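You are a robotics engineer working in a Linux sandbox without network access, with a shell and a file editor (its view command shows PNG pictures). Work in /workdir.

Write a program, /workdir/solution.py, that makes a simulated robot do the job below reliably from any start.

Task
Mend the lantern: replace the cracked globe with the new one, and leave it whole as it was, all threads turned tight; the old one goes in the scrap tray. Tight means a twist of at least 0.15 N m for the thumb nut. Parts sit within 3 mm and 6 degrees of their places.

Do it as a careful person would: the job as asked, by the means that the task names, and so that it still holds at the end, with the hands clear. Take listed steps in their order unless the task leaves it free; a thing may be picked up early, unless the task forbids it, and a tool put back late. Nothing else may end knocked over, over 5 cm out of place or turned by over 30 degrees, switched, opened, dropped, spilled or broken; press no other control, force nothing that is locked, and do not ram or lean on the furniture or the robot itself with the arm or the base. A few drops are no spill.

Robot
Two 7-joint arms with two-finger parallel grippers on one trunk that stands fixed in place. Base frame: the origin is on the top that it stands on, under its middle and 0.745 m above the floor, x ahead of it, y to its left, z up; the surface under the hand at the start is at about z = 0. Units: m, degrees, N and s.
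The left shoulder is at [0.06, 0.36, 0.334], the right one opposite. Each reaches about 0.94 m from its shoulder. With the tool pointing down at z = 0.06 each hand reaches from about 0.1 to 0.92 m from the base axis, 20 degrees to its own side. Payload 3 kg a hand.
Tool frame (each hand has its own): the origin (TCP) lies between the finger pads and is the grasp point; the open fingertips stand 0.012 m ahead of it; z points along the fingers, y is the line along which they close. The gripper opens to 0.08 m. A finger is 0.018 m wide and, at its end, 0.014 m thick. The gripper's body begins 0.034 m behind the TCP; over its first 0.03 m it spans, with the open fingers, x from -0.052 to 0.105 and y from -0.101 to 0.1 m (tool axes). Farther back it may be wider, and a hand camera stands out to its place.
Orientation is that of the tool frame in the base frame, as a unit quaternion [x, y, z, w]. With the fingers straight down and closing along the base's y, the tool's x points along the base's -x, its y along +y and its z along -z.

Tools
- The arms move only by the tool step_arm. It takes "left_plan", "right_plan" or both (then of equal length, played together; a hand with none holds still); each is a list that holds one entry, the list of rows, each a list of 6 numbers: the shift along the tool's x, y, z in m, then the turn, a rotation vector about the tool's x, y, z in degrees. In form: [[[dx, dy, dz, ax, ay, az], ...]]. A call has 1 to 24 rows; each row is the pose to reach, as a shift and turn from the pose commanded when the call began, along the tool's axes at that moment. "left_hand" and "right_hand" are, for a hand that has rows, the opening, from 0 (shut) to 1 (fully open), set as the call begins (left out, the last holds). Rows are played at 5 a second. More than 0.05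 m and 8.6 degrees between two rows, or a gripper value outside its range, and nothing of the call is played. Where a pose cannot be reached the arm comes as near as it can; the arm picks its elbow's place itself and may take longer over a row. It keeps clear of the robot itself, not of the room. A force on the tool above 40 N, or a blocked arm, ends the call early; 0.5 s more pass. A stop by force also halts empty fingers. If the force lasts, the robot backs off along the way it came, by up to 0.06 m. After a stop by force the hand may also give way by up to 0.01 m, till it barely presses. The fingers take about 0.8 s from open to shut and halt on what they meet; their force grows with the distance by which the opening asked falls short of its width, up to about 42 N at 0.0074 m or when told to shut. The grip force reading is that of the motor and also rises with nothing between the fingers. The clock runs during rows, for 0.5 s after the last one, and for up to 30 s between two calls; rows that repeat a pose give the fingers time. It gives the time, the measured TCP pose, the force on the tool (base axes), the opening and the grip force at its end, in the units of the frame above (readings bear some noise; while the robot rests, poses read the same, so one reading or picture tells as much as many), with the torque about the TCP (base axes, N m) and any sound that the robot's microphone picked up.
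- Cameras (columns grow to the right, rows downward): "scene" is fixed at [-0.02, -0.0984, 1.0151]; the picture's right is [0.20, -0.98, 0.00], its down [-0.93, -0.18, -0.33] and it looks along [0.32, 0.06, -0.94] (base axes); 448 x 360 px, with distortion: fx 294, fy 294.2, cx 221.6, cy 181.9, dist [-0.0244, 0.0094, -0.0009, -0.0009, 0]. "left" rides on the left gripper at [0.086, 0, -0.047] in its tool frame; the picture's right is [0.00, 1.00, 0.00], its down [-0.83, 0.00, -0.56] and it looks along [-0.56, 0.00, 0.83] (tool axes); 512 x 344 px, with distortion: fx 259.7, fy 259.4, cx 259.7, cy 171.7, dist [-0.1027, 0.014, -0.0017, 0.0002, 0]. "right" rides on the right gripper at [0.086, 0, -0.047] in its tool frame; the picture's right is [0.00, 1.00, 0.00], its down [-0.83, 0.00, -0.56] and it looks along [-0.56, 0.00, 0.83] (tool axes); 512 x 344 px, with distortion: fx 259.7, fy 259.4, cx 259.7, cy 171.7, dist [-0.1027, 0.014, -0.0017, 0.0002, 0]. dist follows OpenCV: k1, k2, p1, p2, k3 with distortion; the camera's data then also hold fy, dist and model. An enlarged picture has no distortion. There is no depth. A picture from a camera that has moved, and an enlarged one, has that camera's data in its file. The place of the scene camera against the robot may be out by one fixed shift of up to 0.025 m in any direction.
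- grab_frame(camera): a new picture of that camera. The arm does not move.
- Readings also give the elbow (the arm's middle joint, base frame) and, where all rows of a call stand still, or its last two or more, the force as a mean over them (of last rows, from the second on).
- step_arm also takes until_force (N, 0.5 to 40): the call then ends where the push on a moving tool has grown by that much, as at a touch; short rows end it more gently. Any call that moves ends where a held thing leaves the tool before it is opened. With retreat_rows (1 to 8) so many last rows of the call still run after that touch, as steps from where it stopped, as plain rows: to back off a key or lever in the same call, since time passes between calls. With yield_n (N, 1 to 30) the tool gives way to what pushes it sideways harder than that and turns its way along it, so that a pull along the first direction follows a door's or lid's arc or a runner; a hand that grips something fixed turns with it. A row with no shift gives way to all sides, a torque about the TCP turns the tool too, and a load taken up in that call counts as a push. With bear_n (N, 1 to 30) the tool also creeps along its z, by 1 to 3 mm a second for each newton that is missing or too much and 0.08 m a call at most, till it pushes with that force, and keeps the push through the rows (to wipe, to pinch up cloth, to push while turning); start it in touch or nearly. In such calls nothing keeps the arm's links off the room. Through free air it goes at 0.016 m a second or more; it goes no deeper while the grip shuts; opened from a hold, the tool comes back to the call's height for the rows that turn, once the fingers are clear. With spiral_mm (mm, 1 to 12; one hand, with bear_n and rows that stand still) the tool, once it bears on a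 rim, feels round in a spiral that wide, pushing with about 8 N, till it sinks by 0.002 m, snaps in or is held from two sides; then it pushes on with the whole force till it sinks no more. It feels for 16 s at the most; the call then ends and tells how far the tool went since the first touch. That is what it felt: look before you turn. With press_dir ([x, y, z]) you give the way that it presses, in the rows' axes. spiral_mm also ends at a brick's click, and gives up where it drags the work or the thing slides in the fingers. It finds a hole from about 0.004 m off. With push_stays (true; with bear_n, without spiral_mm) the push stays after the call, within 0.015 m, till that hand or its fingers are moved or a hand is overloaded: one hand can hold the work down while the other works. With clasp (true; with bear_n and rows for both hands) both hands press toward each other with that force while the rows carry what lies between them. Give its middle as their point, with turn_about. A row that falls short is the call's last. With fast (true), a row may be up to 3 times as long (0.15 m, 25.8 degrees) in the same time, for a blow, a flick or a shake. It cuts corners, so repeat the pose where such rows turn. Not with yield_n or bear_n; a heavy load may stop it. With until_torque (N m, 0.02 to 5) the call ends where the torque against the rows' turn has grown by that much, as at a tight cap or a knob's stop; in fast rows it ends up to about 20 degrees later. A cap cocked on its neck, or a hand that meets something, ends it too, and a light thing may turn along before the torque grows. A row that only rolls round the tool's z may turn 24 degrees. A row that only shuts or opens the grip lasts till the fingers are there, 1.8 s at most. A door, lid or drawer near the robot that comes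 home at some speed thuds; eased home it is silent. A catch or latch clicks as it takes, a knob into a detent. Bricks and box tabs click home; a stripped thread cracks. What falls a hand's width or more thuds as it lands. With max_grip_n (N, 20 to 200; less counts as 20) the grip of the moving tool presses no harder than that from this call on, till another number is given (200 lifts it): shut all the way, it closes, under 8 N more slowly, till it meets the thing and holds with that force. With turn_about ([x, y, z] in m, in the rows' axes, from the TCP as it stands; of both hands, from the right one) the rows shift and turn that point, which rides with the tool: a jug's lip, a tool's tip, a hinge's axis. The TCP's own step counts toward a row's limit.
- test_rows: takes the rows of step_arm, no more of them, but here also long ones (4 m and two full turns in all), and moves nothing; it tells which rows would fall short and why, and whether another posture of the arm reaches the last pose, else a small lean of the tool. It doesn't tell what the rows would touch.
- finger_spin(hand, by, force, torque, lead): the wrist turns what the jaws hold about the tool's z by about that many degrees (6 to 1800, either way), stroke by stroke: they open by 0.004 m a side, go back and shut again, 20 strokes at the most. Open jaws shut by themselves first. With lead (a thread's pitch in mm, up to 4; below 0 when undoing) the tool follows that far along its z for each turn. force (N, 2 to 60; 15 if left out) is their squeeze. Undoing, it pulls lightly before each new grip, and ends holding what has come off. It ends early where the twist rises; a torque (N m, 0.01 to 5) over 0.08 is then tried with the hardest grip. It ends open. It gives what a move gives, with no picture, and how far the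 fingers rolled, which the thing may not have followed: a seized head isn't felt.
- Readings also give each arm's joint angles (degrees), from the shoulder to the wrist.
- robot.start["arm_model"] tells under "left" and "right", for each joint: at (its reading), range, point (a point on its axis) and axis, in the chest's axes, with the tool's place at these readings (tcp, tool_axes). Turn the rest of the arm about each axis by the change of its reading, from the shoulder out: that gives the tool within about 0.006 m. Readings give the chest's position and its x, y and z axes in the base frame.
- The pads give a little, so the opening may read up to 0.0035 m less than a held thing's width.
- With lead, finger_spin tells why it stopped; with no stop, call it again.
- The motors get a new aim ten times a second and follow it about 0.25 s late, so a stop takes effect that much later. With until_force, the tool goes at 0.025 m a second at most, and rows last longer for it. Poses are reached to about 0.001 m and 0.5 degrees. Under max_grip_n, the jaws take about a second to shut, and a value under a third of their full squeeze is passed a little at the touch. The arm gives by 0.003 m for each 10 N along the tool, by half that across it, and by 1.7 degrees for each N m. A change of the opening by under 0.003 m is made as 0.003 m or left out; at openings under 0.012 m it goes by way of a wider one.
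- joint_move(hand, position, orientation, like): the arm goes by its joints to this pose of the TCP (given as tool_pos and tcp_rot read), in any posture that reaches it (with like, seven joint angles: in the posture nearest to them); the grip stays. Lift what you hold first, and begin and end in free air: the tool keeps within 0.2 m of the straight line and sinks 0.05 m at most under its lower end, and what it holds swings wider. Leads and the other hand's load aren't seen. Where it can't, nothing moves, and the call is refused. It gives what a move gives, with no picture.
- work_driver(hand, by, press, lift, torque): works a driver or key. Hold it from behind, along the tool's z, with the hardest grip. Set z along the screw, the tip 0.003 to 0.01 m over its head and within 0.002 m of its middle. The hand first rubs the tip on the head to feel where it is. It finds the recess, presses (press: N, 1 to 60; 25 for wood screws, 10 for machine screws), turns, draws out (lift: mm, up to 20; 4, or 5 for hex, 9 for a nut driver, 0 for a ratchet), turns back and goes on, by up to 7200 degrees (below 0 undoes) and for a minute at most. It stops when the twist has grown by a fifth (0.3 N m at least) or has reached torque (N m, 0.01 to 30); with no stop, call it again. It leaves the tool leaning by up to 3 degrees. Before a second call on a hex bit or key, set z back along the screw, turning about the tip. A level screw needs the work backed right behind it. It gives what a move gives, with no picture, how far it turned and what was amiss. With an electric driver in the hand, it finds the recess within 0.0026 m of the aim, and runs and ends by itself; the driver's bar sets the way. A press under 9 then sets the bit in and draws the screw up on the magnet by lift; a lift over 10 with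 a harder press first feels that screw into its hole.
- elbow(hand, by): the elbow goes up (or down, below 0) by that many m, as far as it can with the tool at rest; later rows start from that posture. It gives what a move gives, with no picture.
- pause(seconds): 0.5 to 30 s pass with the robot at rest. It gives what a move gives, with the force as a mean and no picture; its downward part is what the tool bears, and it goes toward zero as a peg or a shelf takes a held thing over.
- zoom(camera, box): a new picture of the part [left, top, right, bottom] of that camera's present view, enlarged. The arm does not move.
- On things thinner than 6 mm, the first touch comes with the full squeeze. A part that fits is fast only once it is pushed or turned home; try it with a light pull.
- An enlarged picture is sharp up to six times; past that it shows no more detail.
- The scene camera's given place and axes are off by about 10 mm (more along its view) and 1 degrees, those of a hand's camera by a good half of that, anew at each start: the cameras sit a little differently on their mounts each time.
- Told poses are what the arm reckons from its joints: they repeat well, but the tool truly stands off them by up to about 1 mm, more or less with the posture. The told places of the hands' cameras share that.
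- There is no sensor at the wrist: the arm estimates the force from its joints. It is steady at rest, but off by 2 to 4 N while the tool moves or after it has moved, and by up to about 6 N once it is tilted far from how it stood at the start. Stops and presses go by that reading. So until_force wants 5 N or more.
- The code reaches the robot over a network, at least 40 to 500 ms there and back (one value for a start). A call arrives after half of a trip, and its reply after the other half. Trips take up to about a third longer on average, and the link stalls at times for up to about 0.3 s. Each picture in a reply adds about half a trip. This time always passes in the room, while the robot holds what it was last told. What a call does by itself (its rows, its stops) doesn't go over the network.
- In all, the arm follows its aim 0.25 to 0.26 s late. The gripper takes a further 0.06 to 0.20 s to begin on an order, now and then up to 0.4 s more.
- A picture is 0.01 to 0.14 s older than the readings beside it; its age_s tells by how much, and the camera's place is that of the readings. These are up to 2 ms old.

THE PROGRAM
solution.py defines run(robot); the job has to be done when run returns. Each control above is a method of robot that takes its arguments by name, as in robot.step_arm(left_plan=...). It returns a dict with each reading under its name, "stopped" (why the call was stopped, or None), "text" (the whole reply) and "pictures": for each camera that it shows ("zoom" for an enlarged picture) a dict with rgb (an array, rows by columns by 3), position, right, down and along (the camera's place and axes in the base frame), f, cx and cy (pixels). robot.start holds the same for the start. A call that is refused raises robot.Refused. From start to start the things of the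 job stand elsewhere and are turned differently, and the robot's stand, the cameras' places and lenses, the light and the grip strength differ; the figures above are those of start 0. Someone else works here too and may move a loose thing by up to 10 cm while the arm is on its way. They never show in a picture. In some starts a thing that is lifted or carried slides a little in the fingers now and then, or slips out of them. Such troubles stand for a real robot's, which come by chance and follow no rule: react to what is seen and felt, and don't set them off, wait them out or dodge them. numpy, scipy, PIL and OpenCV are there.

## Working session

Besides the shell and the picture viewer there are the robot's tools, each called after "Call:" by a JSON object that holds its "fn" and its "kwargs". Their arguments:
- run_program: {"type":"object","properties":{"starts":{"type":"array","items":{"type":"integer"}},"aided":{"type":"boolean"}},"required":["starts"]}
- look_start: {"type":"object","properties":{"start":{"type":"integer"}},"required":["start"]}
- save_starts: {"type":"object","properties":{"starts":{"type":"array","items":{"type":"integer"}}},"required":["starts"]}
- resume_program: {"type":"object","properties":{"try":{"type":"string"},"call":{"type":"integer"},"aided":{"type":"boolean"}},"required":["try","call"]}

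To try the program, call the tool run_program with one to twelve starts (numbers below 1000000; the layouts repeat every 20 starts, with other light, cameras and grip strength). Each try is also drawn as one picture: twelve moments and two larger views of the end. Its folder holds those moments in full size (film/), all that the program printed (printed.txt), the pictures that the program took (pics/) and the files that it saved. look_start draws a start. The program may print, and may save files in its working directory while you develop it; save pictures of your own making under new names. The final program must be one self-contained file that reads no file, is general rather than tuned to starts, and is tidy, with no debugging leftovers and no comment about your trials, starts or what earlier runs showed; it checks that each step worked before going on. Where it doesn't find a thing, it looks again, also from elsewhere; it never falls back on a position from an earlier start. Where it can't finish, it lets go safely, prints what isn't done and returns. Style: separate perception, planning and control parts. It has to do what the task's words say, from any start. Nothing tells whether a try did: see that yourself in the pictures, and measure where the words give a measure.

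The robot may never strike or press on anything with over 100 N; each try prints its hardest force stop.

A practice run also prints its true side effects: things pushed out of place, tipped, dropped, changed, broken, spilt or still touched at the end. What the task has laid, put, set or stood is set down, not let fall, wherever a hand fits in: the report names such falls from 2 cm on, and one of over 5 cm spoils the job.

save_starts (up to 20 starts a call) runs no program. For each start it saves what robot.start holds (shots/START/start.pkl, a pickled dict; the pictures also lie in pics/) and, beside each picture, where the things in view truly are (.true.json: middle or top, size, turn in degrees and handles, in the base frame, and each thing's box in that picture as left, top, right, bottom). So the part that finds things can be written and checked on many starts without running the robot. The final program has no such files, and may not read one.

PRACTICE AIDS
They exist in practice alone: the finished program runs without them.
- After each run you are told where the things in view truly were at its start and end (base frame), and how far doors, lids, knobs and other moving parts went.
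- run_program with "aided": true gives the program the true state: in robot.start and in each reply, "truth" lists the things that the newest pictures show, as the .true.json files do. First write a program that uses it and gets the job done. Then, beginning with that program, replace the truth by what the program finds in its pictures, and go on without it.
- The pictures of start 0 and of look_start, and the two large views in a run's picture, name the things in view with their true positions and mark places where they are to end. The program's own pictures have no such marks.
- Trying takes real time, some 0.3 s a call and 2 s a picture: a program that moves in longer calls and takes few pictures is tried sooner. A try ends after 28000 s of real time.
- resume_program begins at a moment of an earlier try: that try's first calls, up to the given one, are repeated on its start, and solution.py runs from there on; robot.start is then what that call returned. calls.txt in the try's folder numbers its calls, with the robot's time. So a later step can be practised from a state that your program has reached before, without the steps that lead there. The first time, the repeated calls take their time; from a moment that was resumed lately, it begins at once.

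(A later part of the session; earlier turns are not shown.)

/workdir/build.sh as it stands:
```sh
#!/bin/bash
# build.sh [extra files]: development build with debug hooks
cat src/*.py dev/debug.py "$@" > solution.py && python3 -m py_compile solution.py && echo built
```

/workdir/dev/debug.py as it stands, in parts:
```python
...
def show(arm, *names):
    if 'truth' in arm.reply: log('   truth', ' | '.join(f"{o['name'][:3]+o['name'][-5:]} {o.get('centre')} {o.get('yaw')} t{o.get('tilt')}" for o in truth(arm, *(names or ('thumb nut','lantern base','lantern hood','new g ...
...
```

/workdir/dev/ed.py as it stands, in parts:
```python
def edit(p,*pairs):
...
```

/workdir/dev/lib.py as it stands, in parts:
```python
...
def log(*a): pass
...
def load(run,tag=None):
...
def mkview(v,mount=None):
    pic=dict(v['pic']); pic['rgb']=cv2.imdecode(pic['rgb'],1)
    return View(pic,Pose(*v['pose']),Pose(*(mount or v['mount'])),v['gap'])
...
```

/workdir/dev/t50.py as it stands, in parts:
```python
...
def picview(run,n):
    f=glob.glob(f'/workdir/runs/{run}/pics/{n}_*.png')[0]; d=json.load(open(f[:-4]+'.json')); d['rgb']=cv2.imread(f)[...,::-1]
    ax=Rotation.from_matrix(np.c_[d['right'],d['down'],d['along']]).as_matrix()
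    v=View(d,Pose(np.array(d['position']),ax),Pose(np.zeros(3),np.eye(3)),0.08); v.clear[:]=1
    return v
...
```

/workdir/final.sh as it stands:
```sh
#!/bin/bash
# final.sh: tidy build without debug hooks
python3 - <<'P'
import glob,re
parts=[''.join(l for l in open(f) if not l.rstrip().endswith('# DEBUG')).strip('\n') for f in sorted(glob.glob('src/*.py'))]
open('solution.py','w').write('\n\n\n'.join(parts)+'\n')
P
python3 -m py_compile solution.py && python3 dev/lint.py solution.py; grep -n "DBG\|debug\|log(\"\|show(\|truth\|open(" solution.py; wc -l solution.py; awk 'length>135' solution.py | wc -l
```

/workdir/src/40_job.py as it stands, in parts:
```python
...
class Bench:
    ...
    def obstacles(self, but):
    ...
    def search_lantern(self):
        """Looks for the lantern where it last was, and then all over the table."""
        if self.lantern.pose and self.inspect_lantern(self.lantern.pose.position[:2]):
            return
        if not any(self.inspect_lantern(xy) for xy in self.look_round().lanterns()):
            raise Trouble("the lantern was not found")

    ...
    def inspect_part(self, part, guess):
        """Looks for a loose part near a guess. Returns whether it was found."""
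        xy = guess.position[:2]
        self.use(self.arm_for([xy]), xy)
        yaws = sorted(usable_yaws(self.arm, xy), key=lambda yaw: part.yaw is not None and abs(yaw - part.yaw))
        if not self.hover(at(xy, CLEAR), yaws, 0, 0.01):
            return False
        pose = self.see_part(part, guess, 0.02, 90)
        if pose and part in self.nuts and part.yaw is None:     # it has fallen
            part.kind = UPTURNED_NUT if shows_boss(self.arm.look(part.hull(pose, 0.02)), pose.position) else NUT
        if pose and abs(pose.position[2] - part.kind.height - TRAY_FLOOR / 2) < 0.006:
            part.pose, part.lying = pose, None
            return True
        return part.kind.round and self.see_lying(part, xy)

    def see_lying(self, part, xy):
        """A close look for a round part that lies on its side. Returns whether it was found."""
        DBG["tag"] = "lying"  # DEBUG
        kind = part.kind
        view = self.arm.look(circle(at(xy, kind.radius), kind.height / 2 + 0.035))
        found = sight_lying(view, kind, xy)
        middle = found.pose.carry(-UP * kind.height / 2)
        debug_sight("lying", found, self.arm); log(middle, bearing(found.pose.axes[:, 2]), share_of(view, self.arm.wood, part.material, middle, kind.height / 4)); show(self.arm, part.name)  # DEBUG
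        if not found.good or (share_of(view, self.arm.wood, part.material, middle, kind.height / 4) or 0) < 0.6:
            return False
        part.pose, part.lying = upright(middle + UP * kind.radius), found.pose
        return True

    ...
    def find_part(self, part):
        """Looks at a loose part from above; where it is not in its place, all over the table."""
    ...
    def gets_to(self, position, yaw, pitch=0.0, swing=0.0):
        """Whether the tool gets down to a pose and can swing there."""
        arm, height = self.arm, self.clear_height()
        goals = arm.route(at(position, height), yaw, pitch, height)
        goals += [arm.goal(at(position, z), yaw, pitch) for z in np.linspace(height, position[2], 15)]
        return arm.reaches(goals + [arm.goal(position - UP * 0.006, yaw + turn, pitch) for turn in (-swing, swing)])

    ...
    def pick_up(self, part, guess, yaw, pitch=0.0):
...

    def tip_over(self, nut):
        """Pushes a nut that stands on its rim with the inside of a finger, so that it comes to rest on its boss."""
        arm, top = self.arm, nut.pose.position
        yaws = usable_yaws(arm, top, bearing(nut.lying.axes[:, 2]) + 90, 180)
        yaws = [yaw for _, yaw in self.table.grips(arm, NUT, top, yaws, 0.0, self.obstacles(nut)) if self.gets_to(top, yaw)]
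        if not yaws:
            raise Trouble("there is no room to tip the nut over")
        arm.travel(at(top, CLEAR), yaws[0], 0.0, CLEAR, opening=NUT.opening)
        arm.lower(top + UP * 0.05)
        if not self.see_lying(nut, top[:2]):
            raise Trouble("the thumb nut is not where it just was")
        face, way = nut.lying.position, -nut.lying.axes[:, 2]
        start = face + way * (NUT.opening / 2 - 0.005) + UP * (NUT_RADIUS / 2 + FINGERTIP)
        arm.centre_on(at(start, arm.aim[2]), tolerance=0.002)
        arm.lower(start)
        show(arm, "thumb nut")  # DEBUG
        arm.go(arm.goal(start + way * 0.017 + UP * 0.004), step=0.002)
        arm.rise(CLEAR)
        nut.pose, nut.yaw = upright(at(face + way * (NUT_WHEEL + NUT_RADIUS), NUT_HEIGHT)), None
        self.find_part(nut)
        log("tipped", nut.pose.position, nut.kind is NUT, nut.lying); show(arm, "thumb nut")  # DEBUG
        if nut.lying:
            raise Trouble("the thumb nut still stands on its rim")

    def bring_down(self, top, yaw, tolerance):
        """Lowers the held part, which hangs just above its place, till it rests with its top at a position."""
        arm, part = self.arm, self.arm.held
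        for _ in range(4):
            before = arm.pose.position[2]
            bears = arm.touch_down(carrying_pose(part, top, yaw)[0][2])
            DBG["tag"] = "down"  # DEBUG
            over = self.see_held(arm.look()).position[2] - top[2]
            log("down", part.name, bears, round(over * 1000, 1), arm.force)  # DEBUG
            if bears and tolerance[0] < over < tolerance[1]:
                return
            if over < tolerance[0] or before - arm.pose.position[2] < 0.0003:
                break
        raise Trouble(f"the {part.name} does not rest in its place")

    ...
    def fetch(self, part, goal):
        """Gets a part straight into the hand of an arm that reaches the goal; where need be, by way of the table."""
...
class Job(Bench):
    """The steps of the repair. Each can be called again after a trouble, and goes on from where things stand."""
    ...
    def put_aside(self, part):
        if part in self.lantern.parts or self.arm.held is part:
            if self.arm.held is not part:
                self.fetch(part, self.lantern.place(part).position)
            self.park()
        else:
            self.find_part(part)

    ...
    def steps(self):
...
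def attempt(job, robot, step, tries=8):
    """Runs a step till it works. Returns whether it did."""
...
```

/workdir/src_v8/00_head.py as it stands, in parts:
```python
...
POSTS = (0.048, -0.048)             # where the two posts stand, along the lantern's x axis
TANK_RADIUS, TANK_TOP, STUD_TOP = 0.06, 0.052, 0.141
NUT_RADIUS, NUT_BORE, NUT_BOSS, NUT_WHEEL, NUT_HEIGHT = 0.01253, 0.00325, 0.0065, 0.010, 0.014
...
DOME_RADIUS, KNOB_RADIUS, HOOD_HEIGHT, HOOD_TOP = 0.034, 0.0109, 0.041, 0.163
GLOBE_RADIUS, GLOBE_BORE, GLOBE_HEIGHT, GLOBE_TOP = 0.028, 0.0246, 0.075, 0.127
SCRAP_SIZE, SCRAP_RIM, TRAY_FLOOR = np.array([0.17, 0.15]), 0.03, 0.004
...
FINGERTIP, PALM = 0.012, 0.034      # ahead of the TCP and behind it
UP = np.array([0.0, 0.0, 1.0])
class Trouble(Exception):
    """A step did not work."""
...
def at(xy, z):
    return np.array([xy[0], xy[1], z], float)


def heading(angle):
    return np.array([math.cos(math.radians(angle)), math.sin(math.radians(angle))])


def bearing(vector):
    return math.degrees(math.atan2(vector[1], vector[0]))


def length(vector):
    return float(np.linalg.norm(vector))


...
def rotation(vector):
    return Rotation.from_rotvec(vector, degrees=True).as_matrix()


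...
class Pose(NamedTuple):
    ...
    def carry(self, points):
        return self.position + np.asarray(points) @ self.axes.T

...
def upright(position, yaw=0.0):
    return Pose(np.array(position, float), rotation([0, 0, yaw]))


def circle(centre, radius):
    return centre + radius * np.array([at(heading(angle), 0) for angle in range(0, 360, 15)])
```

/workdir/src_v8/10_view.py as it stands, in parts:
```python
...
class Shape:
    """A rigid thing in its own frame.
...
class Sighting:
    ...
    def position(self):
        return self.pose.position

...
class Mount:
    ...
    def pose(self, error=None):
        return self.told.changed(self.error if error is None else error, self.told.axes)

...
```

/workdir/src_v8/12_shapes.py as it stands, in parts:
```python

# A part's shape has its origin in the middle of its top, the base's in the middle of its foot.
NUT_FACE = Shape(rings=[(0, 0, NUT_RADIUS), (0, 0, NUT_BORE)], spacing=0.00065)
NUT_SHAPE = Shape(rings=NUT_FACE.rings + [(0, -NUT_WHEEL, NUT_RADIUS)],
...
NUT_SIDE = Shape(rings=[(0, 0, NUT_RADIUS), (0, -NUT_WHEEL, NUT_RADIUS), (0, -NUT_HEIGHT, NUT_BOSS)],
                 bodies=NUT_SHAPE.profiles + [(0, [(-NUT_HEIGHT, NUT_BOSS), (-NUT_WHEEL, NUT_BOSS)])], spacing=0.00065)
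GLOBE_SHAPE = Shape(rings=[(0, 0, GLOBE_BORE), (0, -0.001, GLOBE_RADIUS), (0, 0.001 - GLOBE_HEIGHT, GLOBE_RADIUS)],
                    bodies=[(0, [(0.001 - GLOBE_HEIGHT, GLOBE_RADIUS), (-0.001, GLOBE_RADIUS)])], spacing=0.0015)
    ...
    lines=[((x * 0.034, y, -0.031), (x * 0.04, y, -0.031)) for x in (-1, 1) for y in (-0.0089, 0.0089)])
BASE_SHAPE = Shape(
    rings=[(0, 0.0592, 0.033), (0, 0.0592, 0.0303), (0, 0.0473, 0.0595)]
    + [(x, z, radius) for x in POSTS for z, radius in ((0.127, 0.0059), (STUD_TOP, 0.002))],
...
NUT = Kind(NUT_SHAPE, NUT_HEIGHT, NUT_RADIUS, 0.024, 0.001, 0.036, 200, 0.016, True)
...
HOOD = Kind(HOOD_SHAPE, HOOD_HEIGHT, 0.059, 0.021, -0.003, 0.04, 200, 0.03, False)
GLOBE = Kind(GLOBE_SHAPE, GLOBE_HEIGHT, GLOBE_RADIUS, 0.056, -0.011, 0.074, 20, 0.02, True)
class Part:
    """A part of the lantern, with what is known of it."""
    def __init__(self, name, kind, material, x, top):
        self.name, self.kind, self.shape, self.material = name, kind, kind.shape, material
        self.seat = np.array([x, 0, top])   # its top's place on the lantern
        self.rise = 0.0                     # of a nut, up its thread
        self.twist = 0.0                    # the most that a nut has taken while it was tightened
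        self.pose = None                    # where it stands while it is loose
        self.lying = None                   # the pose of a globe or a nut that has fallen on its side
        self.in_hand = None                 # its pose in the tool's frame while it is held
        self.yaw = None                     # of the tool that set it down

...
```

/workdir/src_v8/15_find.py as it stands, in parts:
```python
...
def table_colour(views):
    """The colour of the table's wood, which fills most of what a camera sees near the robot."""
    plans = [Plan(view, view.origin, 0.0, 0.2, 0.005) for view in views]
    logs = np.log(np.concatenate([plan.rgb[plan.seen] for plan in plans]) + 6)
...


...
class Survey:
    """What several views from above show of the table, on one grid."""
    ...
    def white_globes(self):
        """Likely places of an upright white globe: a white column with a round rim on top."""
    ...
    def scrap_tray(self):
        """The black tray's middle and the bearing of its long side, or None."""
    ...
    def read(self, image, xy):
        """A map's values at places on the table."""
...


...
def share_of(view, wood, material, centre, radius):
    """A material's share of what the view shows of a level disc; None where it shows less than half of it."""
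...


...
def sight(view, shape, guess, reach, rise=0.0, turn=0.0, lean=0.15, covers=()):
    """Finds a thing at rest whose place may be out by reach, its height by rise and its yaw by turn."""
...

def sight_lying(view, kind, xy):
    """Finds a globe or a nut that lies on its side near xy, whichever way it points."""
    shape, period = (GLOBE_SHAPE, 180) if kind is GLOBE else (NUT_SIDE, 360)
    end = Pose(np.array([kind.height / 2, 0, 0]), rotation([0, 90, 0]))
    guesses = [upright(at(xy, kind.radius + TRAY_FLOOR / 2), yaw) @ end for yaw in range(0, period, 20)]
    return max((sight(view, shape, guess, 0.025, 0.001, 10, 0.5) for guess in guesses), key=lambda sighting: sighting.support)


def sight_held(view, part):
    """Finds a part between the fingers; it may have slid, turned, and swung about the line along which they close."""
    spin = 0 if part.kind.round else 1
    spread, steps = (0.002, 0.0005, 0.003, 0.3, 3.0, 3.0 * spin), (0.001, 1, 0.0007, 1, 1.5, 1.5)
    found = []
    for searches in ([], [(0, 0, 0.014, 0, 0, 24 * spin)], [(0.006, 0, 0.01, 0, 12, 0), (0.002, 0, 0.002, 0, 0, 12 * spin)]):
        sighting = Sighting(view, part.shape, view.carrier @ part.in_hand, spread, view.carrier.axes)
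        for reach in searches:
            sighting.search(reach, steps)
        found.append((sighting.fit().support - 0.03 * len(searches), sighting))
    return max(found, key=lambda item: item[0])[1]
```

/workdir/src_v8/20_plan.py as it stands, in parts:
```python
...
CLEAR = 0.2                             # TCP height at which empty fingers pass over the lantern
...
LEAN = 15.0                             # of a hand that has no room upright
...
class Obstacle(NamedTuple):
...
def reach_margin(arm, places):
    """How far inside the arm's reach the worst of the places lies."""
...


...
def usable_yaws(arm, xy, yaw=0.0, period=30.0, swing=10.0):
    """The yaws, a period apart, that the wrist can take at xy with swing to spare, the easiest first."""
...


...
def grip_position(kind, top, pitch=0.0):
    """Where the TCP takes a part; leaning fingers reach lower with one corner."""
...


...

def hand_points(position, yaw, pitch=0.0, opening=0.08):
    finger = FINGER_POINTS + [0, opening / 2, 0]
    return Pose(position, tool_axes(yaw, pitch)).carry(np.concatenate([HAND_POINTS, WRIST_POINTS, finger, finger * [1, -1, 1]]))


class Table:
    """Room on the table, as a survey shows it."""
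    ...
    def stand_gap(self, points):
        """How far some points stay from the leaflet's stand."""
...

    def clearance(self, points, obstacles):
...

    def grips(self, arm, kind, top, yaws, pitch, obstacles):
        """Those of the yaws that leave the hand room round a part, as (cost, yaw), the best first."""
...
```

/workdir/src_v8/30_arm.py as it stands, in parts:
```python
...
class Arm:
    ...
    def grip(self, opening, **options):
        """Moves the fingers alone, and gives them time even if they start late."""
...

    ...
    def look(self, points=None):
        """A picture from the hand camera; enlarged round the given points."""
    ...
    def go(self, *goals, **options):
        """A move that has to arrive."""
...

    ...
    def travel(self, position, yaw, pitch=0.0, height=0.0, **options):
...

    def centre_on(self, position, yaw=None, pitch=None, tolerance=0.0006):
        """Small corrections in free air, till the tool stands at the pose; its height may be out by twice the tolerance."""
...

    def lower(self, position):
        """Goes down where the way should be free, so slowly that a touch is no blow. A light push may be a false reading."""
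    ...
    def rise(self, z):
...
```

```bash
cd /workdir && cat > /tmp/ed1.py <<'E'
from dev.ed import edit
edit('src/00_head.py',
 ("GLOBE_RADIUS, GLOBE_BORE, GLOBE_HEIGHT, GLOBE_TOP =", "HOOD_SLANT = 51.5                   # of the underside of a hood that lies on its knob and its rim\nGLOBE_RADIUS, GLOBE_BORE, GLOBE_HEIGHT, GLOBE_TOP ="))
edit('src/12_shapes.py',
 ("# A part's shape has its origin in the middle of its top, the base's in the middle of its foot.\n",
  "# A shape has its origin in the middle of its top, the base's in the middle of its foot, the underside's in that of its plate.\n"),
 ("BASE_SHAPE = Shape(\n", """HOOD_UNDERSIDE = Shape(
    rings=[(x, 0, 0.011, outward - 130, outward + 130) for x, outward in zip(POSTS, (0, 180))] + [(x, 0, 0.0036) for x in POSTS]
    + [(0, 0, DOME_RADIUS, first, first + 140) for first in (20, 200)] + [(0, 0.005, 0.0221)],
    bodies=[(0, [(0, 0.0221), (0.005, 0.0221)])], spacing=0.0015)
BASE_SHAPE = Shape(
"""),
 ("# the pose of a globe or a nut that has fallen on its side", "# its pose when it has fallen over (of a hood: its underside's)"))
edit('src/15_find.py',
 (("def sight_lying(", "def sight_held("), '''def sight_lying(view, kind, xy):
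    """Finds a part that has fallen over near xy, whichever way it points."""
    if kind is HOOD:
        middle = at(xy, DOME_RADIUS * math.sin(math.radians(HOOD_SLANT)) + TRAY_FLOOR / 4)
        guesses = [Pose(middle, rotation([0, HOOD_SLANT, 0]) @ rotation([0, 0, 90 + roll])) for roll in range(-28, 29, 7)]
        found = [sight(view, HOOD_UNDERSIDE, guess, 0.03, 0.001, 180, 2.0) for guess in guesses]
    else:
        shape, period = (GLOBE_SHAPE, 180) if kind is GLOBE else (NUT_SIDE, 360)
        end = Pose(np.array([kind.height / 2, 0, 0]), rotation([0, 90, 0]))
        guesses = [upright(at(xy, kind.radius + TRAY_FLOOR / 2), yaw) @ end for yaw in range(0, period, 20)]
        found = [sight(view, shape, guess, 0.025, 0.001, 10, 0.5) for guess in guesses]
    return max(found, key=lambda sighting: sighting.support)


'''))
edit('src/20_plan.py',
 ("def hand_points(", '''def tipping_path(part):
    """TCP positions by which the inside of a finger tips a lying nut or hood onto its foot, and where its top then is."""
    middle, way = part.lying.position, at(heading(bearing(part.lying.axes[:, 2])), 0)
    if part.kind is HOOD:       # the fingertip goes on an arc round the rim's lowest point
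        foot = middle + DOME_RADIUS * (rotation(HOOD_SLANT * np.cross(UP, way)) @ way)
        tip, rest = [(-0.053, 0.035), (-0.046, 0.036), (-0.032, 0.05), (-0.016, 0.057), (0.0, 0.06), (0.012, 0.061)], DOME_RADIUS
    else:
        foot, way = middle - UP * NUT_RADIUS, -way
        tip, rest = [(-0.005, 0.019), (0.012, 0.023)], NUT_WHEEL + NUT_RADIUS
    path = [foot + way * (ahead + part.kind.opening / 2) + UP * (high + FINGERTIP) for ahead, high in tip]
    return path, at(foot + way * rest, part.kind.height)


def hand_points('''))
edit('src/40_job.py',
 ("        return part.kind.round and self.see_lying(part, xy)", "        return self.see_lying(part, xy)"),
 ("A close look for a round part that lies on its side.", "A close look for a part that has fallen over."),
 ("view = self.arm.look(circle(at(xy, kind.radius), kind.height / 2 + 0.035))",
  "view = self.arm.look(circle(at(xy, min(kind.radius, DOME_RADIUS)), max(kind.height / 2, kind.radius) + 0.035))"),
 ("        if not found.good or (share_of(view, self.arm.wood, part.material, middle, kind.height / 4) or 0) < 0.6:\n",
  "        spot, radius, least = (found.position, DOME_RADIUS, 0.2) if kind is HOOD else (middle, kind.height / 4, 0.6)\n"
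  "        log('share', share_of(view, self.arm.wood, part.material, spot, radius))  # DEBUG\n"
  "        if not found.good or (share_of(view, self.arm.wood, part.material, spot, radius) or 0) < least:\n"),
 (("    def tip_over(", "    def bring_down("), '''    def tip_over(self, part):
        """Pushes a lying nut or hood with the inside of a finger, so that it comes to rest the right way up."""
        arm, top, start = self.arm, part.pose.position, tipping_path(part)[0][0]
        yaws = usable_yaws(arm, start, bearing(part.lying.axes[:, 2]) + 90, 180)
        yaws = [yaw for _, yaw in self.table.grips(arm, part.kind, start, yaws, 0.0, self.obstacles(part)) if self.gets_to(start, yaw)]
        if not yaws:
            raise Trouble(f"there is no room to tip the {part.name} over")
        arm.travel(at(top, CLEAR), yaws[0], 0.0, CLEAR, opening=part.kind.opening)
        arm.lower(top + UP * 0.05)
        if not self.see_lying(part, top[:2]):
            raise Trouble(f"the {part.name} is not where it just was")
        (start, *path), rest = tipping_path(part)
        arm.centre_on(at(start, arm.aim[2]), tolerance=0.002)
        arm.lower(start)
        show(arm, "thumb nut", "lantern hood")  # DEBUG
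        arm.go(*map(arm.goal, path), step=0.002, until_force=15)
        arm.rise(CLEAR)
        part.pose, part.yaw = upright(rest), None
        self.find_part(part)
        log("tipped", part.pose.position, part.kind is NUT, part.lying); show(arm, "thumb nut", "lantern hood")  # DEBUG
        if part.lying:
            raise Trouble(f"the {part.name} still lies on its side")

'''))
E
python3 /tmp/ed1.py 2>&1 || PYTHONPATH=. python3 /tmp/ed1.py
cat > dev/t54.py <<'E'
__name__='lib'
exec(open('/workdir/dev/t50.py').read())
for n in (370,379,394,409):
    v=picview('054_start451',n); t=time.time()
    s=sight_lying(v,HOOD,np.array([0.372,-0.1])); print(n,round(time.time()-t,1),s.support,s.position,s.pose.tilt,bearing(s.pose.axes[:,2]),flush=True)
p=Part('hood',HOOD,'paint',0,HOOD_TOP); p.lying=s.pose; print(*tipping_path(p)[0],tipping_path(p)[1],sep='\n')
E
python3 dev/t54.py; sed -n 312,326p runs/054_start451/calls.txt; cat runs/054_start451/pics/370_zoom.json | head -30
```

```text
370 17.2 0.752411575562701 [ 0.3676 -0.0895  0.0257] 51.42893409651006 126.35986548840275
379 17.3 0.8102893890675241 [ 0.3677 -0.0895  0.0257] 51.429757568507334 126.28924666672762
394 18.3 0.8006430868167203 [ 0.3679 -0.0894  0.0255] 51.38667710579601 126.03287498252544
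409 17.7 0.8038585209003215 [ 0.3677 -0.0896  0.0256] 51.43837401548404 125.91718955065652
[ 0.3746 -0.0992  0.046 ]
[ 0.3705 -0.0935  0.047 ]
[ 0.3623 -0.0822  0.061 ]
[ 0.3529 -0.0692  0.068 ]
[ 0.3435 -0.0562  0.071 ]
[ 0.3365 -0.0465  0.072 ]
[ 0.3353 -0.0449  0.041 ]
312 546.9 s step_arm
313 549.1 s step_arm
314 550.5 s step_arm
315 551.7 s step_arm
316 552.9 s step_arm
317 553.9 s step_arm
318 554.5 s test_rows
319 556.5 s step_arm
320 557.7 s step_arm
321 560.1 s step_arm
322 560.4 s test_rows
323 561.8 s step_arm
324 562.0 s zoom
325 569.4 s step_arm
326 569.6 s grab_frame
{"position": [0.3383, -0.0176, 0.2488], "right": [1.0, 0.0028, -0.0007], "down": [0.0028, -0.8305, 0.5572], "along": [0.0009, -0.5571, -0.8305], "f": 448.1, "cx": 262.4, "cy": 320.6, "age_s": 0.021}
```

```bash
cd /workdir && cat > dev/e18.py <<'E'

def run(robot):
    """Resumed after the hood has landed on its side; then lays it on its side again on purpose."""
    robot.start['pictures']={n:robot.grab_frame(camera=n)['pictures'][n] for n in('left','right')}
    job=Job(robot); rng=np.random.default_rng(SEED)
    job.lantern.parts=[job.old]
    job.arm=min(job.arms,key=lambda a:a.aim[2] if a.pose.axes[2,2]<-0.95 else 9); job.idle_turn=55
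    log('arms',[(a.name,a.aim,a.gap) for a in job.arms],job.arm.name)
    hood=job.hood
    job.arm.rise(0.3); job.search_lantern()
    for nut in job.nuts: attempt(job,robot,lambda: job.find_part(nut),2)
    job.new.pose=upright(at(job.table.survey.white_globes()[0],0.079))
    hood.pose=upright([0.36,-0.08,0.041])
    home=job.lantern.pose.position[:2]
    for n in range(ROUNDS):
        ok=attempt(job,robot,lambda: job.fetch(hood,job.lantern.pose.position),4)
        log('FETCHED',n,ok,job.arm.reply['clock'])
        if not ok or not attempt(job,robot,lambda: job.put_aside(hood),4): return
        if n==ROUNDS-1: break
        try:
            arm=job.arm; job.find_part(hood)
            off=rng.uniform(-25,25)
            yaw=[y for y in usable_yaws(arm,hood.pose.position,hood.pose.yaw+off,180) if job.table.clearance(hand_points(hood.pose.position,y,-20,0.04),job.obstacles(hood))>0.004 and job.gets_to(hood.pose.position,y,-20)][0]
            job.pick_up(hood,hood.pose,yaw,-20)
            for k in range(4000):
                xy=rng.uniform([0.15,-0.3],[0.5,0.4]); yaw=rng.choice(usable_yaws(arm,xy))+rng.uniform(-15,15); pos=at(xy,0.055)
                mid=xy-0.03*heading(yaw)
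                if job.table.survey.read(job.table.even,mid)<0.065 or length(mid-home)<0.14 or reach_margin(arm,[xy])<0: continue
                if min(length(mid-o.xy)-o.radius for o in job.obstacles(hood))<0.07: continue
                pts=hand_points(pos,yaw,72)
                if job.table.survey.read(job.table.even,pts[pts[:,2]<0.035][:,:2]).min()<0.004: continue
                if job.table.clearance(pts,job.obstacles(hood))>0.01 and job.gets_to(pos,yaw,72): break
            else: log('no drop spot'); return
            arm.travel(at(pos,0.24),yaw,72,0.24); arm.lower(pos)
            log('release at',arm.pose.position,yaw,off)
            arm.held=None; arm.grip(0.06); arm.rise(0.24); arm.travel(arm.aim,arm.yaw,0)
            arm.reply=robot.pause(seconds=3); log('DROPPED',xy)
            hood.pose,hood.yaw=upright(at(xy,0.041)),None
        except Trouble as t:
            log('test trouble',t); job.trouble=t
    if FINISH:
        for name,step in job.steps()[4:7]:
            log(name,attempt(job,robot,step))
SEED,ROUNDS,FINISH=1,5,False
E
./build.sh dev/e18.py
```

```text
built
```

Call:
{"fn": "resume_program", "kwargs": {"try": "054_start451", "call": 321, "aided": true}}

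```text
start 451: the program ran to its end; ended at 763 s after 98 calls; force stops 0; side effects: none; picture: runs/055_start451/film.png
truly, at the start (base frame, m): lantern base middle [0.268, 0.085, 0.071], turned -127.0 degrees; new globe middle [0.34, 0.258, 0.042], turned 143.0 degrees; lantern hood middle [0.268, 0.085, 0.143], turned -127.0 degrees; thumb nut middle [0.297, 0.123, 0.139], turned -127.0 degrees; thumb nut middle [0.24, 0.046, 0.139], turned -127.0 degrees; cracked globe middle [0.268, 0.085, 0.09], turned -127.0 degrees; scrap tray top [0.249, -0.151, 0.004], turned -75.0 degrees; leaflet middle [0.575, 0.08, 0.133], turned -90.0 degrees
truly, at the end (base frame, m): lantern base middle [0.268, 0.084, 0.071], turned -123.0 degrees; new globe middle [0.34, 0.258, 0.042], turned 143.0 degrees; lantern hood middle [0.376, -0.1, 0.02], turned -162.0 degrees; thumb nut middle [0.383, 0.384, 0.011], turned 113.0 degrees; thumb nut middle [0.494, 0.416, 0.007], turned 143.0 degrees; cracked globe middle [0.268, 0.083, 0.09], turned -123.0 degrees; scrap tray top [0.248, -0.152, 0.004], turned -74.0 degrees; scrap tray middle [0.248, -0.152, 0.015], turned -74.0 degrees; leaflet middle [0.575, 0.08, 0.133], turned -90.0 degrees; small tier middle [0.33, -0.42, 0.013], turned -93.0 degrees
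Trouble: there is no room to tip the hood over
Trouble: there is no room to tip the hood over
Trouble: there is no room to tip the hood over
Trouble: there is no room to tip the hood over
```

```bash
cd /workdir; ls runs/055_start451; cut -c1-260 runs/055_start451/log.txt | tail -60
```

```text
calls.txt
film
film.png
log.txt
pics
printed.txt
solution.py
views.pkl
[0.2238 0.0239 0.0162] 134.262648720628 0.0
   truth thub nut [0.383, 0.384, 0.011] 113.0 t0 | thub nut [0.494, 0.416, 0.007] 143.0 t0
share 0.0
  #14 [622] lantern? sup 0.80 [263.8  87.7  -5.3] yaw 57.2 tilt 0.1 
calibrate 0.85 [-0.0003 -0.0013 -0.0074 -0.0855 -0.0627 -0.0559] [ 0.2667  0.0838 -0.    ] 57.233213924739346 0.00032388618246361123
calibrate 0.86 [-0.002  -0.0005 -0.0072  0.0455  0.1772 -0.4328] [0.2678 0.0844 0.    ] 57.659253396512014 0.0003464601576569716
calibrate 0.91 [-0.0018 -0.0006 -0.0074  0.0195  0.109  -0.2951] [0.2678 0.0843 0.0001] 57.472278416161956 0.0003564659295310306
  #18 [637] thumb nut sup 0.21 [270.3 161.   16.4] yaw -0.0 tilt 0.0 
  #19 [637] lying sup 0.43 [269.4 147.6  12.7] yaw 84.3 tilt 90.0 
[0.27   0.1546 0.0127] -95.42807493696336 0.0
   truth thub nut [0.383, 0.384, 0.011] 113.0 t0 | thub nut [0.494, 0.416, 0.007] 143.0 t0
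share 0.0
  #20 [656] thumb nut sup 0.87 [382.3 384.2  16.9] yaw -0.0 tilt 0.0 
boss 0.0037984012
   scores [0.92 0.61 0.36 0.31]
  #25 [669] thumb nut sup 0.27 [228.8  17.1  19.3] yaw 0.0 tilt 0.0 
  #26 [669] lying sup 0.42 [267.8  23.7  12.9] yaw 107.0 tilt 89.9 
[0.2699 0.017  0.0129] 107.09389667880778 0.0
   truth thub nut [0.383, 0.384, 0.011] 113.0 t0 | thub nut [0.494, 0.416, 0.007] 143.0 t0
share 0.0
  #27 [678] thumb nut sup 0.88 [494.1 416.2  13.3] yaw -0.0 tilt 0.0 
boss 0.0038321614
   scores [0.66 0.62 0.56 0.51 0.51 0.48 0.45 0.44 0.43 0.39 0.38 0.34 0.33 0.33 0.32 0.31 0.27 0.27 0.25 0.23 0.21]
   scores [ 0.82  0.55  0.25  0.25 21.  ]
   over the stand [  0.36  -0.09   0.2  -90.     0.  ] 0.0
   over the stand [  0.36  -0.09   0.2  -90.     0.  ] 0.0
  #29 [684] hood sup 0.29 [375.1 -99.2  38.4] yaw 9.5 tilt 0.0 
  #30 [684] lying sup 0.74 [368.7 -90.4  28.9] yaw -162.6 tilt 51.9 
[ 0.3782 -0.1034  0.0162] 126.14916360038383 0.004111411515623331
   truth 
share 0.4184124767780304
  #31 [701] hood sup 0.31 [367.  -88.6  69.5] yaw 10.8 tilt 0.0 
  #32 [701] lying sup 0.79 [368.9 -89.8  28.3] yaw -162.6 tilt 51.9 
[ 0.3783 -0.1029  0.0157] 125.94734945156651 0.16886548697948456
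   truth 
share 0.3904920220375061
TROUBLE there is no room to tip the hood over 700.6 
   truth lan base [0.268, 0.084, 0.071] -123.0 t0 | newglobe [0.34, 0.258, 0.042] 143.0 t0 | lan hood [0.376, -0.1, 0.02] -162.0 t128 | thub nut [0.383, 0.384, 0.011] 113.0 t0 | thub nut [0.494, 0.416, 0.007] 143.0 t0 | craglobe [0.268, 0.083, 0.09] -123.0 t0
  #33 [719] hood sup 0.35 [366.  -85.9  73. ] yaw 8.0 tilt 0.1 
  #34 [719] lying sup 0.79 [368.6 -89.7  28.3] yaw -162.5 tilt 51.9 
[ 0.3781 -0.1028  0.0156] 126.08579356234515 0.16335377097129822
   truth 
share 0.39152589440345764
TROUBLE there is no room to tip the hood over 719.3 
   truth lan base [0.268, 0.084, 0.071] -123.0 t0 | newglobe [0.34, 0.258, 0.042] 143.0 t0 | lan hood [0.376, -0.1, 0.02] -162.0 t128 | thub nut [0.383, 0.384, 0.011] 113.0 t0 | thub nut [0.494, 0.416, 0.007] 143.0 t0 | craglobe [0.268, 0.083, 0.09] -123.0 t0
  #35 [739] hood sup 0.34 [366.7 -87.2  71.6] yaw 9.8 tilt 0.0 
  #36 [739] lying sup 0.78 [369.  -89.4  28.2] yaw -162.6 tilt 51.9 
[ 0.3785 -0.1025  0.0156] 126.07500314032639 0.16696439683437347
   truth 
share 0.39136815071105957
TROUBLE there is no room to tip the hood over 739.3 
   truth lan base [0.268, 0.084, 0.071] -123.0 t0 | newglobe [0.34, 0.258, 0.042] 143.0 t0 | lan hood [0.376, -0.1, 0.02] -162.0 t128 | thub nut [0.383, 0.384, 0.011] 113.0 t0 | thub nut [0.494, 0.416, 0.007] 143.0 t0 | craglobe [0.268, 0.083, 0.09] -123.0 t0
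  #37 [760] hood sup 0.30 [370.3 -97.9  68.2] yaw 21.5 tilt 0.0 
  #38 [760] lying sup 0.79 [369.  -89.4  28.3] yaw -162.7 tilt 52.0 
[ 0.3785 -0.1025  0.0157] 125.89946871230528 0.1649639755487442
   truth 
share 0.39077240228652954
TROUBLE there is no room to tip the hood over 759.6 
   truth lan base [0.268, 0.084, 0.071] -123.0 t0 | newglobe [0.34, 0.258, 0.042] 143.0 t0 | lan hood [0.376, -0.1, 0.02] -162.0 t128 | thub nut [0.383, 0.384, 0.011] 113.0 t0 | thub nut [0.494, 0.416, 0.007] 143.0 t0 | craglobe [0.268, 0.083, 0.09] -123.0 t0
FETCHED 0 False 759.6
```

View /workdir/runs/055_start451/film.png

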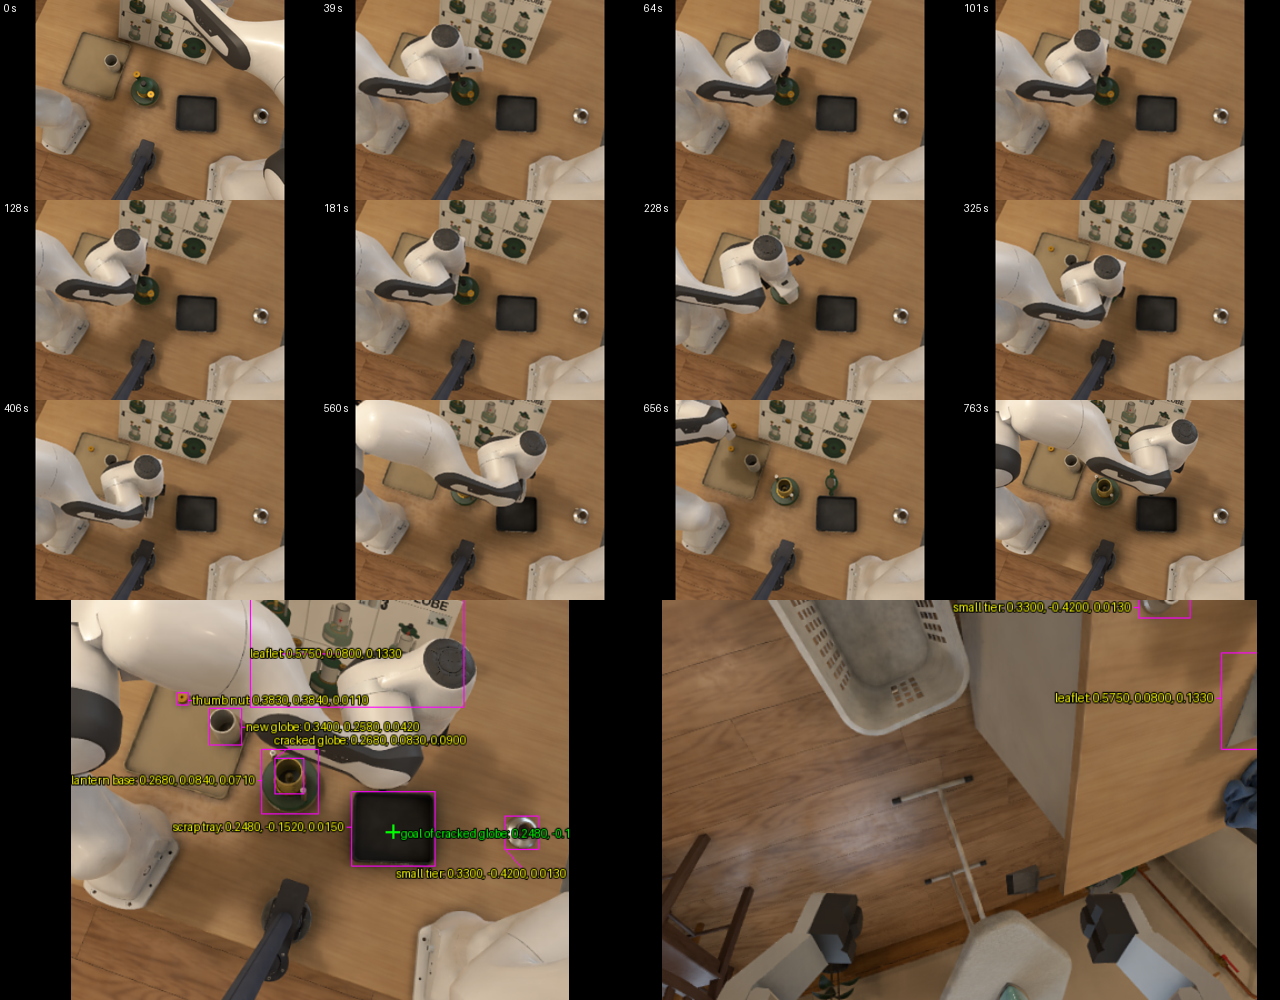

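```bash
cd /workdir && cat > dev/t55.py <<'E'
exec(open('/workdir/dev/lib.py').read())
vs=[v for v in load('055_start451') if v['tag']=='survey'][-3:]
wood=table_colour([mkview(v) for v in vs]); sv=Survey([mkview(v) for v in vs],wood); T=Table(sv); print('scrap',sv.scrap_tray())
start=np.array([0.3755,-0.0995,0.047]); reserve=Obstacle(sv.scrap_tray()[0],0.04,0.079)
L=upright([0.268,0.084,0],57.4)
obs=[Obstacle(L.carry([x,0,0])[:2],r,t) for x,r,t in [(0,TANK_RADIUS,TANK_TOP),(0,DOME_RADIUS,HOOD_TOP)]+[(x,NUT_RADIUS,HOOD_TOP) for x in POSTS]]
for pitch in (0,-15,15):
  for yaw in (36,-144):
    p=hand_points(grip_position(HOOD,start,pitch),yaw,pitch,0.04)
    print(pitch,yaw,'stand',round(T.stand_gap(p)-0.01,3),'real things',round(T.clearance(p,obs),3),'with place kept for the globe',round(T.clearance(p,obs+[reserve]),3))
E
python3 dev/t55.py; grep -n "def obstacles" -A10 src/40_job.py; grep -n "def park" -A16 src/40_job.py; grep -n "def put_aside" -A9 src/40_job.py
```

```text
scrap (array([ 0.2467, -0.1504]), 105.94539546966553)
0 36 stand 0.036 real things 0.036 with place kept for the globe -0.02
0 -144 stand 0.002 real things 0.002 with place kept for the globe 0.002
-15 36 stand 0.048 real things 0.048 with place kept for the globe -0.025
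-15 -144 stand -0.01 real things -0.01 with place kept for the globe -0.01
15 36 stand 0.024 real things 0.024 with place kept for the globe 0.024
15 -144 stand 0.022 real things 0.022 with place kept for the globe 0.022
68:    def obstacles(self, but):
69-        loose = [part for part in self.parts if part.pose is not None and part is not but]
70-        found = [Obstacle(part.pose.position[:2], part.kind.radius, part.pose.position[2]) for part in loose]
71-        for x, radius, top in [(0, TANK_RADIUS, TANK_TOP), (0, DOME_RADIUS, HOOD_TOP)] + [(x, NUT_RADIUS, HOOD_TOP) for x in POSTS]:
72-            found.append(Obstacle(self.lantern.pose.carry([x, 0, 0])[:2], radius, top))
73-        if self.old.pose is None and but is not self.old and self.scrap is not None:
74-            found.append(Obstacle(self.scrap[0], 0.04, GLOBE_HEIGHT + TRAY_FLOOR))
75-        return found
76-
77-    def failures(self, xy):
78-        return sum(length(xy - tried) < 0.025 for tried, _ in self.failed)
425:    def park(self, arms=()):
426-        """Sets the held part down on the table, in reach of the working arm and of the given ones."""
427-        part = self.arm.held
428-        for _ in range(3):
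429-            home = self.lantern.pose.position[:2]
430-            obstacles = self.obstacles(part) + [Obstacle(home, TANK_RADIUS + 0.02, HOOD_TOP)]   # it may walk a little
431-            if self.hood in self.lantern.parts:
432-                reserved = self.table.resting_spots([self.arm], HOOD, 0.0, home, obstacles)[:1]
433-                obstacles += [Obstacle(xy, HOOD.radius + 0.01, HOOD_HEIGHT) for xy, _ in reserved]
434-            spots = self.table.resting_spots([self.arm, *arms], part.kind, pitch_in_hand(part), home, obstacles)
435-            if self.set_down(spots, 0.0, "floor"):
436-                return
437-            self.look_round()
438-        raise Trouble(f"there is no room for the {part.name}")
439-
440-    def fetch(self, part, goal):
441-        """Gets a part straight into the hand of an arm that reaches the goal; where need be, by way of the table."""
689:    def put_aside(self, part):
690-        if part in self.lantern.parts or self.arm.held is part:
691-            if self.arm.held is not part:
692-                self.fetch(part, self.lantern.place(part).position)
693-            self.park()
694-        else:
695-            self.find_part(part)
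696-
697-    def scrap_spots(self):
698-        """Places in the scrap tray, as (xy, yaw), the best first."""
```

```bash
cd /workdir && cat > /tmp/ed2.py <<'E'
from dev.ed import edit
edit('src/40_job.py',
 ("""        if self.old.pose is None and but is not self.old and self.scrap is not None:
            found.append(Obstacle(self.scrap[0], 0.04, GLOBE_HEIGHT + TRAY_FLOOR))
        return found
""","        return found\n"),
 ("""   # it may walk a little
""","""   # it may walk a little
            if self.old in self.lantern.parts and self.scrap is not None:
                obstacles.append(Obstacle(self.scrap[0], 0.04, GLOBE_HEIGHT + TRAY_FLOOR))
"""),
 (("        yaws = [yaw for _, yaw in self.table.grips(arm, part.kind, start, yaws, 0.0", "        arm.lower(top + UP * 0.05)"),
  """        ways = ((yaw, pitch) for pitch in (0.0, -LEAN, LEAN)
                for _, yaw in self.table.grips(arm, part.kind, start, yaws, pitch, self.obstacles(part)))
        way = next((way for way in ways if self.gets_to(start, *way)), None)
        log("tip way", way, yaws)  # DEBUG
        if way is None:
            raise Trouble(f"there is no room to tip the {part.name} over")
        arm.travel(at(top, CLEAR), *way, CLEAR, opening=part.kind.opening)
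"""),
 ("""        else:
            self.find_part(part)

    def scrap_spots""","""        else:
            self.find_part(part)
            if part.lying:
                self.tip_over(part)

    def scrap_spots"""))
E
PYTHONPATH=. python3 /tmp/ed2.py && sed -i 's/^    for nut in job.nuts: attempt.*/    job.nuts[0].pose,job.nuts[1].pose=upright([0.383,0.384,0.018]),upright([0.494,0.416,0.014])/' dev/e18.py && ./build.sh dev/e18.py
```

```text
built
```

Call:
{"fn": "resume_program", "kwargs": {"try": "054_start451", "call": 321, "aided": true}}

```text
start 451: the program ran to its end; ended at 919 s after 107 calls; force stops 0; side effects: none; picture: runs/056_start451/film.png
truly, at the start (base frame, m): lantern base middle [0.268, 0.085, 0.071], turned -127.0 degrees; new globe middle [0.34, 0.258, 0.042], turned 143.0 degrees; lantern hood middle [0.268, 0.085, 0.143], turned -127.0 degrees; thumb nut middle [0.297, 0.123, 0.139], turned -127.0 degrees; thumb nut middle [0.24, 0.046, 0.139], turned -127.0 degrees; cracked globe middle [0.268, 0.085, 0.09], turned -127.0 degrees; scrap tray top [0.249, -0.151, 0.004], turned -75.0 degrees; leaflet middle [0.575, 0.08, 0.133], turned -90.0 degrees
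truly, at the end (base frame, m): lantern base middle [0.268, 0.084, 0.071], turned -123.0 degrees; new globe middle [0.34, 0.258, 0.042], turned 143.0 degrees; lantern hood middle [0.343, -0.029, 0.02], turned -169.0 degrees; thumb nut middle [0.494, 0.416, 0.007], turned 143.0 degrees; cracked globe middle [0.195, 0.232, 0.042], turned -169.0 degrees; scrap tray top [0.246, -0.152, 0.004], turned -73.0 degrees; scrap tray middle [0.246, -0.152, 0.015], turned -73.0 degrees; leaflet middle [0.575, 0.08, 0.133], turned -90.0 degrees; parts tray middle [0.322, 0.334, 0.008], turned -88.0 degrees
Trouble: the hood still lies on its side
Trouble: the hood still lies on its side
Trouble: the hood still lies on its side
Trouble: the hood still lies on its side
```

```bash
cd /workdir; cut -c1-220 runs/056_start451/log.txt | grep -v "^share\|^\[\|scores\|calibrate" | tail -70
```

```text
arms [('left', array([ 0.3374, -0.0928,  0.2008]), 0.04), ('right', array([ 0.3671, -0.8083,  0.3326]), 0.08)] left
  #4 [575] lantern? sup 0.74 [264.7  86.4  -3.3] yaw 57.4 tilt 0.9 
  #8 [592] hood sup 0.29 [375.7 -98.7  39.8] yaw 9.6 tilt 0.0 
  #9 [592] lying sup 0.66 [369.3 -90.6  29.2] yaw -162.9 tilt 51.2 
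   truth 
  #10 [609] hood sup 0.33 [369.6 -98.1  73.9] yaw 23.6 tilt 0.0 
  #11 [609] lying sup 0.80 [369.  -89.8  28.6] yaw -162.7 tilt 51.9 
   truth 
tip way (np.float64(36.00715741456557), 0.0) [np.float64(-143.99284258543443), np.float64(36.00715741456557)]
  #12 [638] lying sup 0.79 [369.4 -89.   28.6] yaw -162.9 tilt 51.5 
   truth 
   truth lan hood [0.376, -0.1, 0.02] -162.0 t128
  #13 [674] hood sup 0.31 [326.6 -63.7  49.6] yaw -10.9 tilt 0.0 
  #14 [674] lying sup 0.73 [359.8 -73.7  29.3] yaw -165.8 tilt 51.5 
   truth 
tipped [ 0.3686 -0.0872  0.0755] False Pose(position=array([ 0.3598, -0.0737,  0.0293]), axes=array([[-0.8982, -0.1053, -0.4267],
       [-0.2276, -0.7193,  0.6564],
       [-0.3761,  0.6867,  0.6221]]))
   truth lan hood [0.366, -0.084, 0.02] -165.0 t128
TROUBLE the hood still lies on its side 673.7 
   truth lan base [0.268, 0.084, 0.071] -123.0 t0 | lan hood [0.366, -0.084, 0.02] -165.0 t128 | craglobe [0.268, 0.083, 0.09] -123.0 t0
  #15 [695] hood sup 0.36 [359.8 -80.3  73. ] yaw 18.7 tilt 0.0 
  #16 [695] lying sup 0.80 [360.  -73.5  28.4] yaw -165.6 tilt 51.9 
   truth 
tip way (np.float64(33.01597906161703), 0.0) [np.float64(-146.98402093838297), np.float64(33.01597906161703)]
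  #17 [722] lying sup 0.77 [360.1 -72.6  28.5] yaw -166.1 tilt 51.6 
   truth 
   truth lan hood [0.366, -0.084, 0.02] -165.0 t128
  #18 [756] hood sup 0.32 [320.2 -47.8  45.9] yaw -8.9 tilt 0.0 
  #19 [756] lying sup 0.69 [352.7 -53.6  29.1] yaw -166.4 tilt 51.6 
   truth 
tipped [ 0.3614 -0.0671  0.0754] False Pose(position=array([ 0.3527, -0.0536,  0.0291]), axes=array([[-0.9003, -0.1148, -0.4198],
       [-0.217 , -0.7177,  0.6617],
       [-0.3773,  0.6868,  0.6213]]))
   truth lan hood [0.359, -0.064, 0.02] -166.0 t128
TROUBLE the hood still lies on its side 755.8 
   truth lan base [0.268, 0.084, 0.071] -123.0 t0 | lan hood [0.359, -0.064, 0.02] -166.0 t128 | craglobe [0.267, 0.084, 0.09] -123.0 t0
  #20 [775] hood sup 0.37 [351.  -50.7  72.9] yaw 5.9 tilt 0.0 
  #21 [775] lying sup 0.78 [353.1 -53.8  27.9] yaw -166.3 tilt 51.8 
   truth 
tip way (np.float64(32.47438083921537), 0.0) [np.float64(-147.52561916078463), np.float64(32.47438083921537)]
  #22 [802] lying sup 0.74 [353.3 -52.5  28.3] yaw -166.6 tilt 51.5 
   truth 
   truth lan hood [0.359, -0.064, 0.02] -166.0 t128
  #23 [836] hood sup 0.25 [312.1 -27.   46.6] yaw -7.1 tilt 0.0 
  #24 [836] lying sup 0.68 [345.7 -33.6  29. ] yaw -166.6 tilt 51.9 
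   truth 
tipped [ 0.3543 -0.0472  0.0754] False Pose(position=array([ 0.3457, -0.0336,  0.029 ]), axes=array([[-0.9003, -0.1192, -0.4187],
       [-0.215 , -0.7145,  0.6658],
       [-0.3785,  0.6894,  0.6176]]))
   truth lan hood [0.352, -0.043, 0.02] -166.0 t128
TROUBLE the hood still lies on its side 835.9 
   truth lan base [0.268, 0.084, 0.071] -123.0 t0 | lan hood [0.352, -0.043, 0.02] -166.0 t128 | craglobe [0.267, 0.084, 0.09] -123.0 t0
  #25 [856] hood sup 0.31 [345.4 -39.9  73. ] yaw 17.8 tilt 0.0 
  #26 [856] lying sup 0.80 [345.6 -32.9  28.5] yaw -166.3 tilt 51.9 
   truth 
tip way (np.float64(-147.61591643877503), 0.0) [np.float64(-147.61591643877503), np.float64(32.38408356122497)]
  #27 [882] lying sup 0.82 [345.  -32.9  28.8] yaw -166.5 tilt 52.0 
   truth 
   truth lan hood [0.352, -0.043, 0.02] -166.0 t128
  #28 [914] hood sup 0.29 [332.   -3.3  34.9] yaw 36.3 tilt 0.0 
  #29 [914] lying sup 0.73 [336.8 -18.3  29.2] yaw -170.0 tilt 50.8 
   truth 
tipped [ 0.3445 -0.0321  0.0752] False Pose(position=array([ 0.3368, -0.0183,  0.0292]), axes=array([[-0.913 , -0.1518, -0.3787],
       [-0.1606, -0.7195,  0.6756],
       [-0.375 ,  0.6777,  0.6326]]))
   truth lan hood [0.343, -0.029, 0.02] -169.0 t128
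TROUBLE the hood still lies on its side 914.4 
   truth lan base [0.268, 0.084, 0.071] -123.0 t0 | lan hood [0.343, -0.029, 0.02] -169.0 t128 | craglobe [0.195, 0.232, 0.042] -169.0 t90
FETCHED 0 False 914.4
```

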